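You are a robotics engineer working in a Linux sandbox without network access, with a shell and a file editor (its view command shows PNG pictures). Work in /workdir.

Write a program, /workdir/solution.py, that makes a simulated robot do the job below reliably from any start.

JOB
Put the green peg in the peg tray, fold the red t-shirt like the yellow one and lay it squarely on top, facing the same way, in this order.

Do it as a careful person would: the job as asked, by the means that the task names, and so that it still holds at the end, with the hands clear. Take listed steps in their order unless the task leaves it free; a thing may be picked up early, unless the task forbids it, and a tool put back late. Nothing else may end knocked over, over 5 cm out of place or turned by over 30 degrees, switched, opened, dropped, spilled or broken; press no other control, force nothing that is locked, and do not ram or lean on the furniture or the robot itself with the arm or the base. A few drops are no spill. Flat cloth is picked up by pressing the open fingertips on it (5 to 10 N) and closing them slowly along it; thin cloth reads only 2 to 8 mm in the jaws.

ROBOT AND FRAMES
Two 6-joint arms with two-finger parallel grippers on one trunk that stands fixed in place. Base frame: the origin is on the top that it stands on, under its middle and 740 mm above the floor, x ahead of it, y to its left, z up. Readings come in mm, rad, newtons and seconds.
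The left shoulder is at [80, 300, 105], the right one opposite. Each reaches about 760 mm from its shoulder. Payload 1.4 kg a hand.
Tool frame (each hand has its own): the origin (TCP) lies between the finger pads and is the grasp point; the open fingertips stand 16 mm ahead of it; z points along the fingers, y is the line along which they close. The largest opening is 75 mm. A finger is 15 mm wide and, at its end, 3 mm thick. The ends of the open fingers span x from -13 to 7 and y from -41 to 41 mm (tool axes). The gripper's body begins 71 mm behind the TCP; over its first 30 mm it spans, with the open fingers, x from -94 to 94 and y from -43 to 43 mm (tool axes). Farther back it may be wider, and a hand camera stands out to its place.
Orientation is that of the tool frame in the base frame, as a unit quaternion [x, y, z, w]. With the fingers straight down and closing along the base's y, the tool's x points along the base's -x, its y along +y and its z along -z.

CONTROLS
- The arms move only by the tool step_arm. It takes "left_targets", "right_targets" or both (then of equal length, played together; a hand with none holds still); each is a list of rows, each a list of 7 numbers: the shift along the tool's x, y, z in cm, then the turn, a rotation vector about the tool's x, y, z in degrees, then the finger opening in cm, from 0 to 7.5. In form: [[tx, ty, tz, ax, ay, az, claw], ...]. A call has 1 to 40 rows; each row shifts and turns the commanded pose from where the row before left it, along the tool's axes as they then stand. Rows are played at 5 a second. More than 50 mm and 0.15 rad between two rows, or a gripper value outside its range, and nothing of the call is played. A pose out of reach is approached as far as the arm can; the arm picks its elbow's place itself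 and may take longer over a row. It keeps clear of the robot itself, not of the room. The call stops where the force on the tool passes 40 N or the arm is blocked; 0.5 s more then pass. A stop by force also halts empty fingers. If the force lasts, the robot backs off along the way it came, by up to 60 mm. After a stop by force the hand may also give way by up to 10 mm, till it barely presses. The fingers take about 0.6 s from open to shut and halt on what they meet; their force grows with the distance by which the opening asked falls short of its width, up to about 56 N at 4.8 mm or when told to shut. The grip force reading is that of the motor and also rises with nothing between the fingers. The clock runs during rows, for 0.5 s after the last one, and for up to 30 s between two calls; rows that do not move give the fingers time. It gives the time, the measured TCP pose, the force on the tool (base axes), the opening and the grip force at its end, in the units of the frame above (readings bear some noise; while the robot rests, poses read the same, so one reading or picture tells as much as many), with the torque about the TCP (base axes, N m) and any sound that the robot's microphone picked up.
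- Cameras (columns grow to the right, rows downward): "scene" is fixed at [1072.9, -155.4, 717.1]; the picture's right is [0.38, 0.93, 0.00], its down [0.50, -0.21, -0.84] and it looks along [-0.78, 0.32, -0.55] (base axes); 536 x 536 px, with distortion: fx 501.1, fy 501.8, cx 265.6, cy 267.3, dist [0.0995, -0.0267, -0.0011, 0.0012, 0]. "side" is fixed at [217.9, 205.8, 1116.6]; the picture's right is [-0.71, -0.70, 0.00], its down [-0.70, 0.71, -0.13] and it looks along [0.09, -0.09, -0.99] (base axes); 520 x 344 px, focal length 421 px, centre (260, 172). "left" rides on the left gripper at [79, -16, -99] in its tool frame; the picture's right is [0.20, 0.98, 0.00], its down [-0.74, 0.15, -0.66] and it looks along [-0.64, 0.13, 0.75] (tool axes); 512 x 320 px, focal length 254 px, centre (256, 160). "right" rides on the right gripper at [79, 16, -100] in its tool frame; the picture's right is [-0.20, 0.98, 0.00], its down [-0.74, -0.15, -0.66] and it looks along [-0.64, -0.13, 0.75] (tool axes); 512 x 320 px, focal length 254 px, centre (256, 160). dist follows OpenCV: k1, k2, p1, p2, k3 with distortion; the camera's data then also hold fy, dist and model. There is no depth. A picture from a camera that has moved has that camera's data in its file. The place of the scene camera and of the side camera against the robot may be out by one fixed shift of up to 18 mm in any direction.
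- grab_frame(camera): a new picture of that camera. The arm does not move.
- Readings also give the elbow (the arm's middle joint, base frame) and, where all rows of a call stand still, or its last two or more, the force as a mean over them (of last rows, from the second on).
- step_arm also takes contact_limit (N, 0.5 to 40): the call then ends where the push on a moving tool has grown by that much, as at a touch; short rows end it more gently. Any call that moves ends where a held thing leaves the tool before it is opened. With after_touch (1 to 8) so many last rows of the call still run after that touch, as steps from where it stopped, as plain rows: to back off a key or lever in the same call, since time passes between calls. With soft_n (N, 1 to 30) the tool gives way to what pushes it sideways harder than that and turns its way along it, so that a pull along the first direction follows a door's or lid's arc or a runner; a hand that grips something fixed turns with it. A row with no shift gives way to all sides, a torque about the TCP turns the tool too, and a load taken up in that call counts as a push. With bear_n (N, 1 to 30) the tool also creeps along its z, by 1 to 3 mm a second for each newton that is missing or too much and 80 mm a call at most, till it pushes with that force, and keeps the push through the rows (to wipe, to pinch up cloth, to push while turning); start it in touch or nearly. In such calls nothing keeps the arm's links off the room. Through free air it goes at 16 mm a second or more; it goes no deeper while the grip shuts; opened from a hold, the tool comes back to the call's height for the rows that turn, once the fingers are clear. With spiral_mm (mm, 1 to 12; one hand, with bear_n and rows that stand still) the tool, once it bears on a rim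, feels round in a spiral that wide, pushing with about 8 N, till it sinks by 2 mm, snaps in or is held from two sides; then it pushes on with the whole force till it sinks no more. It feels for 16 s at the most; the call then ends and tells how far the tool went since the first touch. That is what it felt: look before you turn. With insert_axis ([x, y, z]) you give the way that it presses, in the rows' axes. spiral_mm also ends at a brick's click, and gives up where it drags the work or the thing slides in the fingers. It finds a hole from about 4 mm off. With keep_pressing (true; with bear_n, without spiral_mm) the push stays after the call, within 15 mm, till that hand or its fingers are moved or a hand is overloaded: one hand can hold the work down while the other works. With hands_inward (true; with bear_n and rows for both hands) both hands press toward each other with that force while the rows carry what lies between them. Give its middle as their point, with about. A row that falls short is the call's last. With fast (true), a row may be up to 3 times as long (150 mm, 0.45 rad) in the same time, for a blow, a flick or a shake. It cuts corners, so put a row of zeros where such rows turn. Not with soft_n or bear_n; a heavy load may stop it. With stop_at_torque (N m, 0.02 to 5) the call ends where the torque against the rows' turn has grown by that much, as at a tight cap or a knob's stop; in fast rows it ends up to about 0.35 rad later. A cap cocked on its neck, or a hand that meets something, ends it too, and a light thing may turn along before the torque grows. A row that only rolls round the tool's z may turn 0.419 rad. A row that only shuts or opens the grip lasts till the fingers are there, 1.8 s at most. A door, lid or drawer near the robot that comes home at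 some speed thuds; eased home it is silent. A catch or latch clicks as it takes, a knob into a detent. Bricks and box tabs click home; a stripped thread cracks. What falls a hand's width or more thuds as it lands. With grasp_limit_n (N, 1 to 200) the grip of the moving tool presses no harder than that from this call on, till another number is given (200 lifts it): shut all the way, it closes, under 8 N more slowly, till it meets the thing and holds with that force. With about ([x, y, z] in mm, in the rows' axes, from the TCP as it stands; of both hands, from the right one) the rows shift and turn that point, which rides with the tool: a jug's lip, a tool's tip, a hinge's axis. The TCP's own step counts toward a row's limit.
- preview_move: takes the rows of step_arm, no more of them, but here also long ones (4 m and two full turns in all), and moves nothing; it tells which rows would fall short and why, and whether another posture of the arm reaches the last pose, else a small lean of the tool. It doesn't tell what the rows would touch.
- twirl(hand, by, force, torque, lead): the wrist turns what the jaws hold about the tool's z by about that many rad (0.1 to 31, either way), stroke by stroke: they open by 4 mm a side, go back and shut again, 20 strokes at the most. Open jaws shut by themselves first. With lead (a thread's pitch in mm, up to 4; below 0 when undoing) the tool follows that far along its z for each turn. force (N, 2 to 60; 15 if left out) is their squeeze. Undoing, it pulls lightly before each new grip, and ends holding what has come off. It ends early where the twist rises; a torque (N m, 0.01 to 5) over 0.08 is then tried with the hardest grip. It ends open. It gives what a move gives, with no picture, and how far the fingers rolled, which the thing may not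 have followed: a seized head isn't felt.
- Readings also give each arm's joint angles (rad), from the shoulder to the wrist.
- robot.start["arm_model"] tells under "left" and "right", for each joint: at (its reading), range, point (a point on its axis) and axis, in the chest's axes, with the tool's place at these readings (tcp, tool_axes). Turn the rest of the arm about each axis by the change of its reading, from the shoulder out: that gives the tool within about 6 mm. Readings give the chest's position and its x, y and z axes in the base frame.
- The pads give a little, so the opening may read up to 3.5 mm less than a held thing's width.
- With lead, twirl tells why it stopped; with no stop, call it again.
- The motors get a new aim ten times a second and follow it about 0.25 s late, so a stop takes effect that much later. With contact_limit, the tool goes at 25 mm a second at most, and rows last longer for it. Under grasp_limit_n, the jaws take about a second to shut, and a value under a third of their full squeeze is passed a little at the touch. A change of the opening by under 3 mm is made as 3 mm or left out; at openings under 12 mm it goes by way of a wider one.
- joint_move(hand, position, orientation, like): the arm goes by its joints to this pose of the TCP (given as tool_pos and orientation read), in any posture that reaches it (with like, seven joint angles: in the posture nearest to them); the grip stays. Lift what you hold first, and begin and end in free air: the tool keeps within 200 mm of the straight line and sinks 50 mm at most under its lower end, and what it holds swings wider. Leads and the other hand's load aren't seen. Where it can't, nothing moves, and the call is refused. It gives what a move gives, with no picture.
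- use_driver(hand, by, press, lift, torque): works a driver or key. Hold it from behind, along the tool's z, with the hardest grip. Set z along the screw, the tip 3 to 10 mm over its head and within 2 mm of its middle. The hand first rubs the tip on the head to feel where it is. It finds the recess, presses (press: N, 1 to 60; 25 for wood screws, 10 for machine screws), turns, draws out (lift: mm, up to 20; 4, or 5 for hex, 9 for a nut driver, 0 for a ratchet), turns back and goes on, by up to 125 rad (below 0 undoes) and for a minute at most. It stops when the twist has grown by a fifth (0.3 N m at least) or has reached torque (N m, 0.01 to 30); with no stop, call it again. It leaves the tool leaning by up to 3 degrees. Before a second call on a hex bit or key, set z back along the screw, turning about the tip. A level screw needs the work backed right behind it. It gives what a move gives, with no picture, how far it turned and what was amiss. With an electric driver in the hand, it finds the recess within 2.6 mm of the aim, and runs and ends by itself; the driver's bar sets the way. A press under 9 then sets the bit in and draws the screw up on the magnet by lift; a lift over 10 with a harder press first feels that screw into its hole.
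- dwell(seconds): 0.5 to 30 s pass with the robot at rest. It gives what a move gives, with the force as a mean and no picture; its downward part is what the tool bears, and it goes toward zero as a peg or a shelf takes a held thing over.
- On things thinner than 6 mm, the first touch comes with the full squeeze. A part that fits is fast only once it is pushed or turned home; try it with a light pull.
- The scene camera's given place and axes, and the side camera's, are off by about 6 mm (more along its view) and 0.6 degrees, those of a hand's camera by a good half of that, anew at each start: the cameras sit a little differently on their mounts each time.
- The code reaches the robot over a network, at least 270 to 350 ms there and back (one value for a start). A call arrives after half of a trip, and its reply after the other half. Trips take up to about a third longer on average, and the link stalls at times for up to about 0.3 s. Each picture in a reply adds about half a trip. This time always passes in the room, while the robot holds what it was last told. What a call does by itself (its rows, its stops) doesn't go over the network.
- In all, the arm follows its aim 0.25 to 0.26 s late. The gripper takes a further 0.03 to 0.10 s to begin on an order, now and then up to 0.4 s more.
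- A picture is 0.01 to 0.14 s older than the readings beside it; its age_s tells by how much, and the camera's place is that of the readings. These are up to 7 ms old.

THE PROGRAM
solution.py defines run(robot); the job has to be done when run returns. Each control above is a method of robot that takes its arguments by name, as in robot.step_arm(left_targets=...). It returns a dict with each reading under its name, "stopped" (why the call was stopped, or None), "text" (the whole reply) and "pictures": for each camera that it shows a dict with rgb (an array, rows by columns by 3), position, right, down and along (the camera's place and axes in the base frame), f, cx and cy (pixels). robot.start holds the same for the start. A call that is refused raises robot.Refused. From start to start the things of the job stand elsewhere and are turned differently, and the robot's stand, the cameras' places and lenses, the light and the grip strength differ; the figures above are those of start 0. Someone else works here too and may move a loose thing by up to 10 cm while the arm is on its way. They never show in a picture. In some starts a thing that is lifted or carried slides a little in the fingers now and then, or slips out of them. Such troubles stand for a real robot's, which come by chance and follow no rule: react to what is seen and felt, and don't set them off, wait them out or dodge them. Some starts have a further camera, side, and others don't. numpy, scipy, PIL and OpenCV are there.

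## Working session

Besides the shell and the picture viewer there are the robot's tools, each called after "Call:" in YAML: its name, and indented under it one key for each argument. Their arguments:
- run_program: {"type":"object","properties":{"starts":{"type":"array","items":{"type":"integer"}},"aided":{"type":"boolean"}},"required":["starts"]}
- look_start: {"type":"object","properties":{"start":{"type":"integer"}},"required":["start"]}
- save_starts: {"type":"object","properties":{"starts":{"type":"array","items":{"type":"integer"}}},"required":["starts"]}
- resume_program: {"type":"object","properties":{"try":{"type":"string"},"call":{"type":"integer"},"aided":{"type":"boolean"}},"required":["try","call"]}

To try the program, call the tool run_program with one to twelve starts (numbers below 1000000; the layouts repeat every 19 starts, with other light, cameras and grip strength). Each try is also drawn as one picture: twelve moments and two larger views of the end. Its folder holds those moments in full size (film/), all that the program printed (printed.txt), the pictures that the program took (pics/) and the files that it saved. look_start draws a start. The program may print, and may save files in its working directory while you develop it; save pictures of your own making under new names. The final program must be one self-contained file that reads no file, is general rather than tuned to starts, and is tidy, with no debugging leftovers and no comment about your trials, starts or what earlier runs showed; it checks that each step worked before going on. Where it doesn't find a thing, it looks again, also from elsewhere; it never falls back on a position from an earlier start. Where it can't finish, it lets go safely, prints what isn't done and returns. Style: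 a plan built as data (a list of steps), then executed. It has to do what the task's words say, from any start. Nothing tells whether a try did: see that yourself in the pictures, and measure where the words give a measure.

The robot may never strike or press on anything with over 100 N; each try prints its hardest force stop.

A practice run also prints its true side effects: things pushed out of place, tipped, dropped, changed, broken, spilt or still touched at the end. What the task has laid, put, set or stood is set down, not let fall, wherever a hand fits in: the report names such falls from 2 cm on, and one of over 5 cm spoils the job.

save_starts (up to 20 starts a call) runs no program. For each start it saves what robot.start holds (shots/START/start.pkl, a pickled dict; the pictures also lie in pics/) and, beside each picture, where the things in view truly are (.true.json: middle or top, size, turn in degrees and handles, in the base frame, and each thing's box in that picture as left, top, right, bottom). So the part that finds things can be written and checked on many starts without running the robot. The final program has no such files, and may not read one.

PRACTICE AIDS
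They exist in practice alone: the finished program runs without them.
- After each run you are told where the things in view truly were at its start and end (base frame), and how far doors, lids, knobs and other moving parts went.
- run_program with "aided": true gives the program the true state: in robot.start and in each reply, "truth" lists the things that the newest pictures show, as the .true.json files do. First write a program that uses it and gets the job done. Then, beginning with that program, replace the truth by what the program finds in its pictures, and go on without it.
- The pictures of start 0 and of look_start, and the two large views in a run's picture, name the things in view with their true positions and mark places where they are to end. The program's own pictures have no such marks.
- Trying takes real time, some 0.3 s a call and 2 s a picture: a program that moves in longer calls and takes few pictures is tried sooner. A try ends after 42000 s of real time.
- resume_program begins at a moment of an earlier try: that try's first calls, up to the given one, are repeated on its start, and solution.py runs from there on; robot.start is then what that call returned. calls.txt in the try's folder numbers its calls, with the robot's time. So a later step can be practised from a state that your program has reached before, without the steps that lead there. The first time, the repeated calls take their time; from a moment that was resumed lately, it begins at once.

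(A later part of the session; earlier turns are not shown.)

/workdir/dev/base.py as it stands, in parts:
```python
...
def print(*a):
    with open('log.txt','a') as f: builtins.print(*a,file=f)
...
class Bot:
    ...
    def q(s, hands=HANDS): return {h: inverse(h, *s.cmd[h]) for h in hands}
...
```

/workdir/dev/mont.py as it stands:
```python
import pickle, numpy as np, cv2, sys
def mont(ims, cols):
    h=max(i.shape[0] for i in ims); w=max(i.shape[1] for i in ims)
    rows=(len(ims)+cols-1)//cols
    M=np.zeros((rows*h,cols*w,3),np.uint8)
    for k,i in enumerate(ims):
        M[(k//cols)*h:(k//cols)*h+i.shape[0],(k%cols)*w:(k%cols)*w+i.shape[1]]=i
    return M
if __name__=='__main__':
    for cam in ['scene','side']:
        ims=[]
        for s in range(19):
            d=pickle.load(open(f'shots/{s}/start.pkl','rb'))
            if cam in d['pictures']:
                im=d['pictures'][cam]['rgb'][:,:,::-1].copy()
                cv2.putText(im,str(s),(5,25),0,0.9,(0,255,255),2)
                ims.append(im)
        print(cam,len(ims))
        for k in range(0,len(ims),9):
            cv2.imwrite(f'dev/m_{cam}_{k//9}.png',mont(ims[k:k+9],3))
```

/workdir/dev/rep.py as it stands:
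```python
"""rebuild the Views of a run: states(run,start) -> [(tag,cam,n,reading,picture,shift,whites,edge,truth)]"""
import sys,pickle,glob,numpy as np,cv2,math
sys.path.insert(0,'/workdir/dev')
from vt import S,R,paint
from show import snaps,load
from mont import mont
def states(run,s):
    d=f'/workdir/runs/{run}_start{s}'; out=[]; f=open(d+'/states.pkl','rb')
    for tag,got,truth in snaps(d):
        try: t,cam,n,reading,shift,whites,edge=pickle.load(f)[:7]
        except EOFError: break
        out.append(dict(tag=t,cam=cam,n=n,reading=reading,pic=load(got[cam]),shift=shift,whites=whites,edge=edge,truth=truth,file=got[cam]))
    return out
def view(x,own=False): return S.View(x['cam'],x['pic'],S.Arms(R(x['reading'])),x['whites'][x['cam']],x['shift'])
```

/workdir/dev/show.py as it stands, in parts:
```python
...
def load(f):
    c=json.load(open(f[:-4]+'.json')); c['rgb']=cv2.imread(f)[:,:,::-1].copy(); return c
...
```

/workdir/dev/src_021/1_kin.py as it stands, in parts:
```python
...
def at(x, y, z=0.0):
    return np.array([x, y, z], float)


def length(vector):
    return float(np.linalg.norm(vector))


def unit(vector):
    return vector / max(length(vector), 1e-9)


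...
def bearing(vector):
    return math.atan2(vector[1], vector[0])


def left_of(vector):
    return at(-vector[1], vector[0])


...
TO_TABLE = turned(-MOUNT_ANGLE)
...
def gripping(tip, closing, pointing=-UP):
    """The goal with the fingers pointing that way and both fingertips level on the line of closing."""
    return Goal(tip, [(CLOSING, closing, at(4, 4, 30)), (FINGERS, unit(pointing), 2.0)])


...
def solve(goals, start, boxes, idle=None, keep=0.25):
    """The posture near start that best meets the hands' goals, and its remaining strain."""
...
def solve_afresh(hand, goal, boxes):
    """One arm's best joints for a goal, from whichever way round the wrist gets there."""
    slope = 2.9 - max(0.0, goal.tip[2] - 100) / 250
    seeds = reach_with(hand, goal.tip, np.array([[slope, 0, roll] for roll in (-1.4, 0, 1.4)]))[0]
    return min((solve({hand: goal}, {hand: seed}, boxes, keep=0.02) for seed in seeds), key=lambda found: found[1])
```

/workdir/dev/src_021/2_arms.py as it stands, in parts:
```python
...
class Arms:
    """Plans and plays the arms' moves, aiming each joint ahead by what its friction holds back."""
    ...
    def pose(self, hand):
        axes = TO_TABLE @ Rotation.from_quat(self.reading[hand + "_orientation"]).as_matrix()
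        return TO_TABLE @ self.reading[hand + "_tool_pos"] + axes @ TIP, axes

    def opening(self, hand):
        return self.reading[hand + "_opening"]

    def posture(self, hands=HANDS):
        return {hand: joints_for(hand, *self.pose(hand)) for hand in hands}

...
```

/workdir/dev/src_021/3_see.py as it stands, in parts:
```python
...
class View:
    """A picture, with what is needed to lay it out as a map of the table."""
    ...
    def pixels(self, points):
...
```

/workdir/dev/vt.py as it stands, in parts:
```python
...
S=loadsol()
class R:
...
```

View /workdir/dev/o.png

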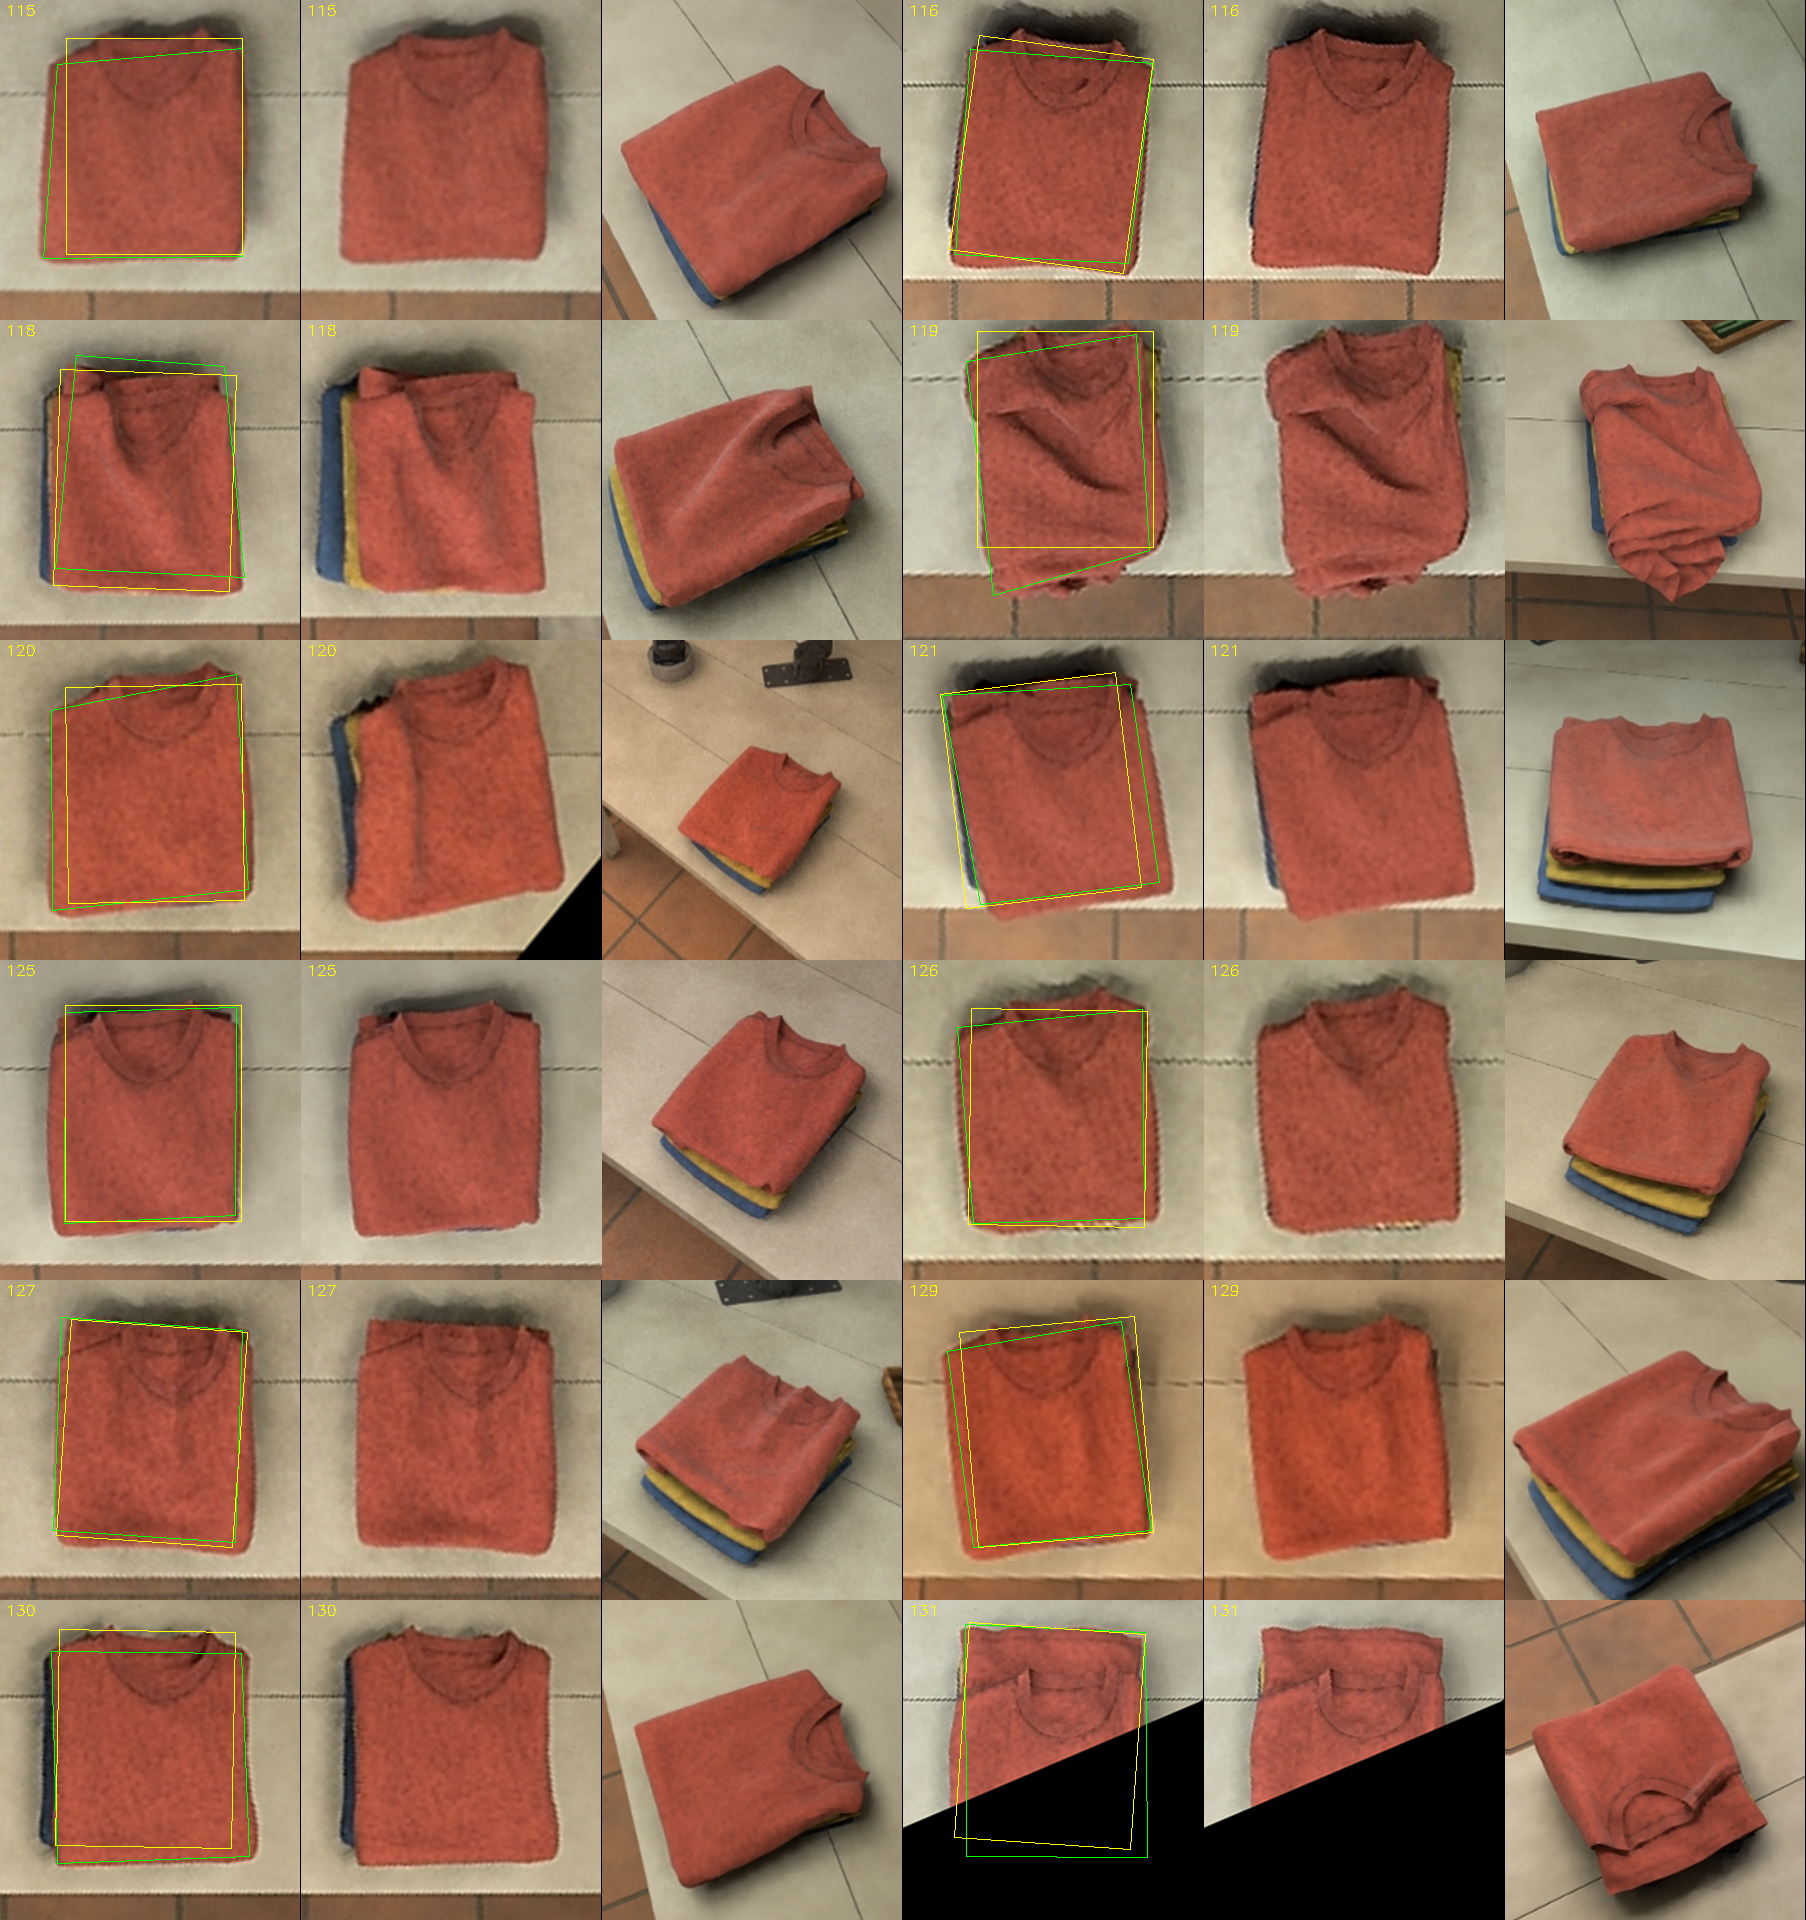

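```bash
cd /workdir; python3 - <<'EOF'
import sys; sys.path.insert(0,'/workdir/dev')
from rep import *
for run,ss in (('020',(95,97,98,100,101,102,103,104,105,106,109,113)),('021',(118,120))):
  for s in ss:
    xs=[x for x in states(run,s) if x['tag']=='slab'][1:]
    out=[]
    for x in xs:
        a=S.Arms(R(x['reading'])); p,Rm=a.pose('left')
        if a.opening('left')>60: out.append((p.round().tolist(),'x',round(math.degrees(S.bearing(Rm[:,0]))),np.degrees(a.posture()['left']).round().tolist()))
    print(s,out)
for st,en in (((298,-193),(586,-174)),((275,-195),(666,-156)),((270,-230),(620,-220)),((270,-170),(690,-160))):
    way=S.unit(S.at(*en)-S.at(*st)); pointing=0.22*way-S.UP
    for side in (-1,1):
        g=S.gripping(S.at(*st),side*S.left_of(way),pointing); q,c=S.solve_afresh('left',g,[]); o=[(np.degrees(q['left']).round().tolist(),round(c,2))]
        for pl in np.linspace(S.at(*st),S.at(*en),8): q,c=S.solve({'left':S.gripping(pl,side*S.left_of(way),pointing)},q,[])
        print(st,side,o,np.degrees(q['left']).round().tolist(),round(c,2))
EOF
```

```text
95 [([499.0, -230.0, 138.0], 'x', 5, [-69.0, 35.0, 57.0, 81.0, 15.0, 108.0]), ([502.0, -193.0, 124.0], 'x', 167, [-55.0, 37.0, 51.0, 81.0, 7.0, -41.0])]
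97 [([586.0, -239.0, 140.0], 'x', 11, [-63.0, 46.0, 43.0, 79.0, 25.0, 110.0])]
98 [([634.0, -167.0, 134.0], 'x', 18, [-54.0, 45.0, 44.0, 83.0, 23.0, 110.0])]
100 [([471.0, -168.0, 136.0], 'x', 4, [-69.0, 18.0, 81.0, 74.0, 14.0, 108.0])]
101 [([606.0, -160.0, 129.0], 'x', 180, [-46.0, 40.0, 46.0, 76.0, 17.0, -43.0])]
102 [([615.0, -241.0, 127.0], 'x', 11, [-62.0, 48.0, 45.0, 72.0, 32.0, 112.0])]
103 [([643.0, -166.0, 139.0], 'x', -175, [-45.0, 43.0, 41.0, 72.0, 20.0, -44.0])]
104 [([593.0, -233.0, 136.0], 'x', 13, [-62.0, 45.0, 44.0, 78.0, 23.0, 110.0])]
105 [([447.0, -239.0, 133.0], 'x', 5, [-77.0, 33.0, 61.0, 80.0, 18.0, 99.0])]
106 [([648.0, -169.0, 130.0], 'x', 20, [-52.0, 44.0, 46.0, 78.0, 22.0, 111.0]), ([651.0, -131.0, 135.0], 'x', 166, [-39.0, 41.0, 45.0, 72.0, 9.0, -22.0])]
109 [([569.0, -219.0, 131.0], 'x', 11, [-62.0, 42.0, 48.0, 81.0, 20.0, 108.0])]
113 [([450.0, -237.0, 135.0], 'x', 5, [-76.0, 33.0, 61.0, 80.0, 17.0, 100.0])]
118 [([546.0, -199.0, 135.0], 'x', 178, [-53.0, 41.0, 43.0, 81.0, 14.0, -49.0])]
120 [([627.0, -183.0, 134.0], 'x', -178, [-48.0, 43.0, 42.0, 72.0, 21.0, -44.0])]
(298, -193) -1 [([-96.0, 27.0, 100.0, 56.0, 12.0, 80.0], 0.0)] [-55.0, 41.0, 77.0, 57.0, 12.0, 112.0] 0.45
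(298, -193) 1 [([-83.0, 24.0, 100.0, 56.0, 12.0, -87.0], 0.0)] [-46.0, 48.0, 61.0, 63.0, 9.0, -49.0] 0.0
(275, -195) -1 [([-99.0, 29.0, 97.0, 58.0, 12.0, 75.0], 0.0)] [-49.0, 50.0, 65.0, 57.0, 20.0, 112.0] 1.11
(275, -195) 1 [([-87.0, 24.0, 99.0, 57.0, 12.0, -92.0], 0.0)] [-40.0, 57.0, 45.0, 65.0, 13.0, -44.0] 0.06
(270, -230) -1 [([-99.0, 35.0, 87.0, 60.0, 12.0, 79.0], 0.0)] [-55.0, 57.0, 48.0, 70.0, 12.0, 112.0] 0.69
(270, -230) 1 [([-88.0, 31.0, 88.0, 60.0, 12.0, -89.0], 0.0)] [-49.0, 57.0, 44.0, 63.0, 17.0, -48.0] 0.12
(270, -170) -1 [([-101.0, 23.0, 106.0, 54.0, 12.0, 78.0], 0.0)] [-48.0, 55.0, 55.0, 61.0, 21.0, 112.0] 2.12
(270, -170) 1 [([-87.0, 19.0, 107.0, 54.0, 12.0, -89.0], 0.0)] [-40.0, 58.0, 45.0, 60.0, 17.0, -42.0] 0.27
```

```bash
cd /workdir; python3 dev/last.py 021 spread,fold_in_half res=2.4 cols=6
```

```text
(no output)
```

View /workdir/dev/o.png

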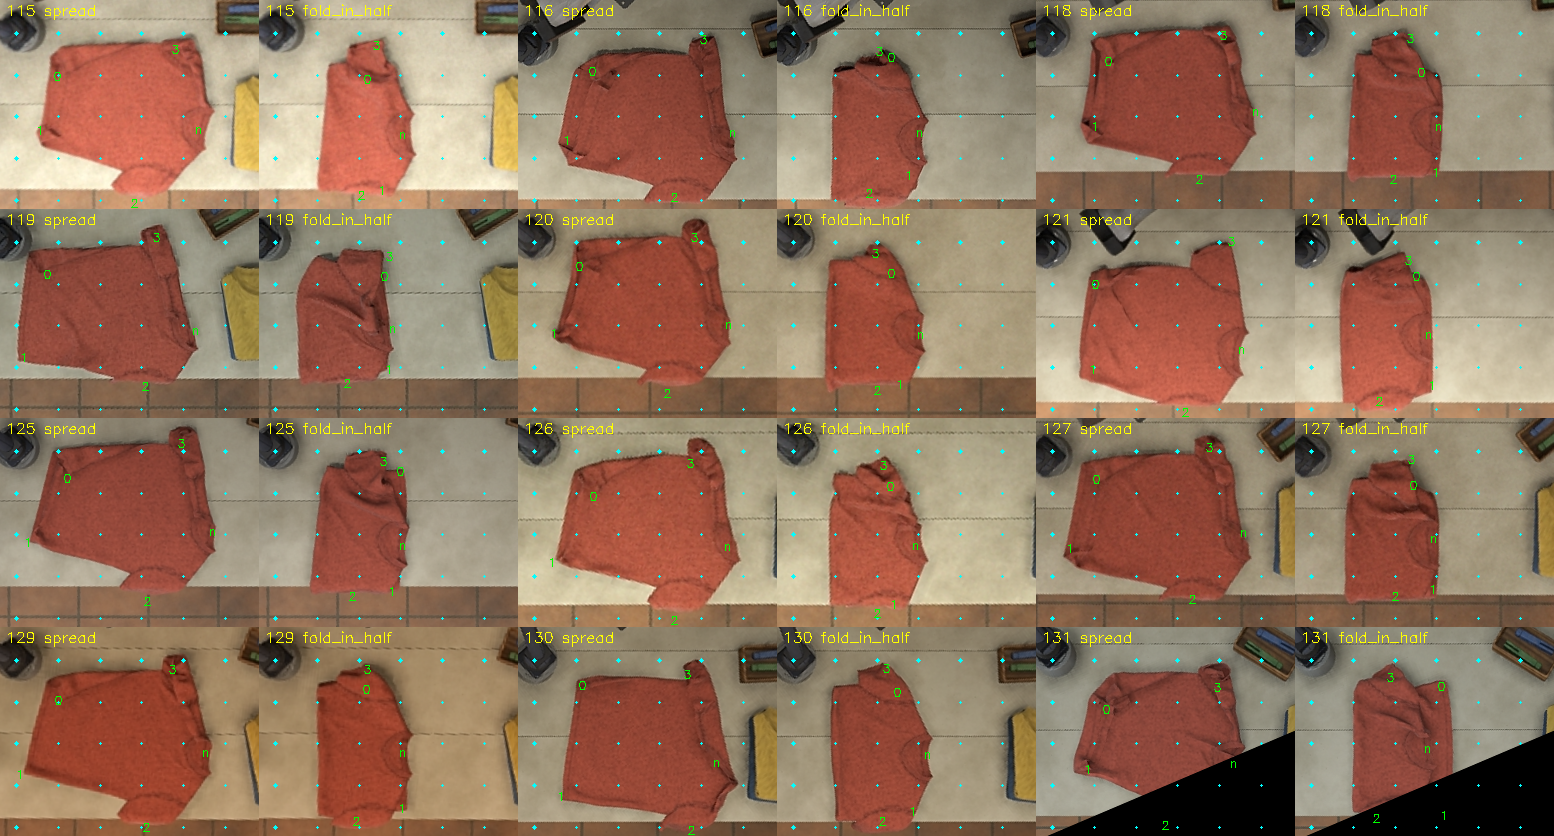

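```bash
cd /workdir; awk '/== return/{f=1} f && /left at/' runs/021_start118/log.txt | cut -c1-150; ls runs/021_start118/film runs/021_start120/film; python3 - <<'EOF'
import sys; sys.path.insert(0,'/workdir/dev')
from rep import *
import pickle
# side-on views of a hand in the scene camera
c=[]
for d in glob.glob('/workdir/shots/*/start.pkl'):
    st=pickle.load(open(d,'rb')); a=S.Arms(R(st)); p=st['pictures']['scene']; pos=S.TO_TABLE@p['position']
    for h in S.HANDS:
        tip,ax=a.pose(h); ray=tip-pos; c.append((abs(S.unit(ray)@ax[:,1])*p['f']/S.length(ray),d,h,abs(S.unit(ray)@ax[:,1])))
c.sort(reverse=True); ims=[]
for sc,d,h,cs in c[:4]:
    st=pickle.load(open(d,'rb')); a=S.Arms(R(st)); v=S.View('scene',st['pictures']['scene'],a); tip,ax=a.pose(h)
    s=np.sign((v.position-tip)@ax[:,1]); Z,X=np.meshgrid(np.arange(-150,30,.4),np.arange(-110,110,.4),indexing='ij')
    P=tip+X[...,None]*ax[:,0]+Z[...,None]*ax[:,2]+s*40*ax[:,1]
    im=cv2.remap(v.picture['rgb'][:,:,::-1].copy(),v.pixels(P),None,cv2.INTER_CUBIC); im=np.uint8(255*(im/255)**0.5)
    for x in range(-100,101,20):
        for z in range(-140,21,20): cv2.circle(im,(int((x+110)/.4),int((z+150)/.4)),3 if x==z==0 else 1,(0,255,255),-1)
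    ims.append(im); print(d,h,round(cs,2))
cv2.imwrite('/workdir/dev/o.png',mont(ims,2))
EOF
```

```text
     left at [ 300.5 -171.6   42.9] err [ 2.5  2.4 -2.1] jerr [-0.1  0.7 -0.4  0.8  1.1 -0.5] tilt 13 open 0.0 F [ 0.  -0.4  1.8]
     left at [ 297.  -192.3   44.8] err [-1.   0.7 -0.2] jerr [ 0.3  0.2 -0.2  0.4 -0.8 -0.1] tilt 12 open 72.3 F [1.7 0.8 2.4]
     left at [ 301.2 -195.4    5.4] err [ 3.9 -8.6 14.1] jerr [ 0.2 -1.9 -0.6 -0.3  0.5 -0. ] tilt 13 open 72.3 F [-0.1  0.9 10.6]
     left at [ 297.7 -193.9    9.4] err [-0.3 -0.9  3. ] jerr [ 0.2 -0.2 -0.5  0.5 -0.6 -0.1] tilt 12 open 72.3 F [-4.4  2.8 -1. ]
     left at [ 336.2 -198.5   12.6] err [-3.  -5.5  6.3] jerr [-0.6 -0.6 -0.6  0.  -0.1 -0.4] tilt 13 open 72.3 F [-5.7  1.9 -0.8]
     left at [ 372.6 -202.8   11.8] err [-7.7 -9.8 11. ] jerr [-0.6 -1.  -1.   0.2 -1.9 -0.3] tilt 12 open 72.3 F [-7.  -0.3  2.4]
     left at [ 411.6 -204.    12.1] err [ -9.8 -11.   16.2] jerr [-0.9 -1.7 -1.1  0.8 -2.1 -0. ] tilt 12 open 72.3 F [-7.5 -0.9  4.7]
     left at [ 449.7 -204.3   11.7] err [-12.9 -11.3  21. ] jerr [-1.3 -2.3 -1.1  1.5 -2.2 -0.3] tilt 12 open 72.3 F [-8.9 -2.   4.9]
     left at [ 493.2 -200.8   11.5] err [-10.5  -7.8  21.1] jerr [-0.9 -2.1 -1.4  2.4 -2.   0.1] tilt 12 open 72.3 F [-7.4  0.1  4.1]
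     left at [ 532.8 -199.4   11.2] err [-12.1  -6.4  20.8] jerr [-1.2 -2.5 -0.4  2.  -1.3  0. ] tilt 12 open 72.3 F [-9.  -2.3  4.2]
     left at [ 572.9 -198.6   11.5] err [-13.1  -5.6  21.1] jerr [-1.1 -2.4 -0.5  2.4 -1.3 -0.1] tilt 12 open 72.3 F [-10.5  -2.2   2.2]
     left at [ 545.7 -199.5  135.2] err [ 2.7 -0.8  5.2] jerr [-0.   0.4 -1.8  0.8  0.6 -0. ] tilt 20 open 72.3 F [-2.5  0.3 -3.2]
     left at [473.1 302.7 238. ] err [-4.4 -3.6  5.1] jerr [ 0.  -1.6  0.   0.5 -0.2 -0.2] tilt 46 open 72.3 F [ 0.3 -0.9  2.8]
runs/021_start118/film:
00_0s.png
01_24s.png
02_39s.png
03_58s.png
04_77s.png
05_95s.png
06_109s.png
07_132s.png
08_162s.png
09_194s.png
10_212s.png
11_231s.png

runs/021_start120/film:
00_0s.png
01_25s.png
02_44s.png
03_64s.png
04_83s.png
05_101s.png
06_113s.png
07_137s.png
08_167s.png
09_200s.png
10_217s.png
11_239s.png
/workdir/shots/17/start.pkl left 0.67
/workdir/shots/4/start.pkl right 0.69
/workdir/shots/24/start.pkl left 0.7
/workdir/shots/33/start.pkl right 0.72
```

View /workdir/dev/o.png

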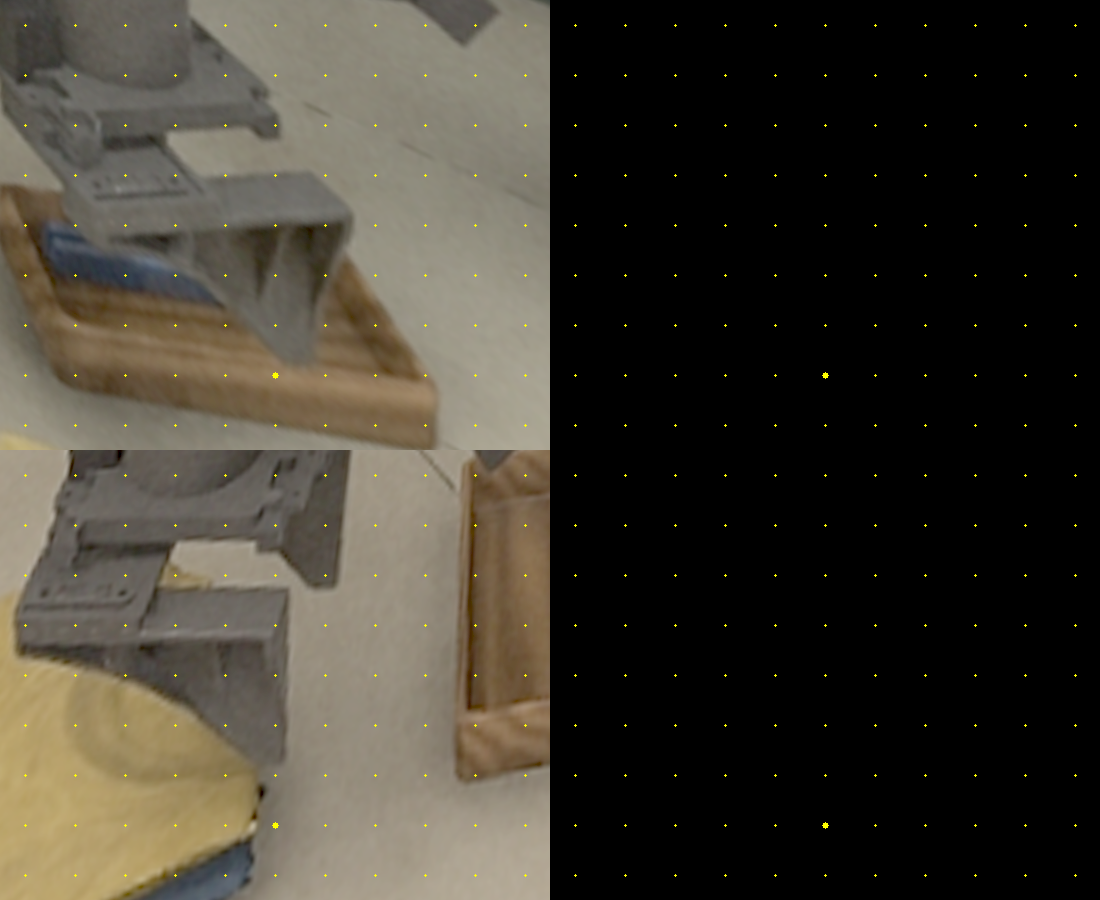

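```bash
cd /workdir; ls; ls src dev; wc -l src/*
```

```text
dev
log.txt
pics
runs
shots
solution.py
src
start0
dev:
balls.pkl
base.py
bstats.py
chk1.py
col.pkl
col.py
e1.py
e2.py
e3.py
e4.py
ed.py
fake.py
fake2.py
fin.py
fit2.py
fit3.py
fit4.py
fitcol.py
fitj.py
kin.py
last.py
m_scene_0.png
m_scene_1.png
m_scene_2.png
m_side_0.png
m_side_1.png
m_side_2.png
mk.sh
mont.py
mot0.py
o.png
o1.png
o2.png
o5.png
opt0.py
ortho.py
pinchstats.py
r10.py
r11.py
r12.py
r13.py
r14.py
r15.py
r16.py
r17.py
r19.py
r20.py
r21.py
rep.py
seq.py
show.py
sol_019.py
src_011
src_012
src_013
src_014
src_015
src_016
src_017
src_019
src_020
src_021
t1.py
t10.py
t11.py
t12.py
t13.py
t14.py
t15.py
t16.py
t17.py
t18.py
t19.py
t2.py
t20.py
t21.py
t3.py
t4.py
t5.py
t6.py
t7.py
t8.py
t9.py
tips.py
tr.py
tr2.py
vt.py

src:
1_kin.py
2_arms.py
3_see.py
4_work.py
5_job.py
dbg.py
mk.sh
  193 src/1_kin.py
  178 src/2_arms.py
  224 src/3_see.py
  222 src/4_work.py
  392 src/5_job.py
   88 src/dbg.py
    2 src/mk.sh
 1299 total
```

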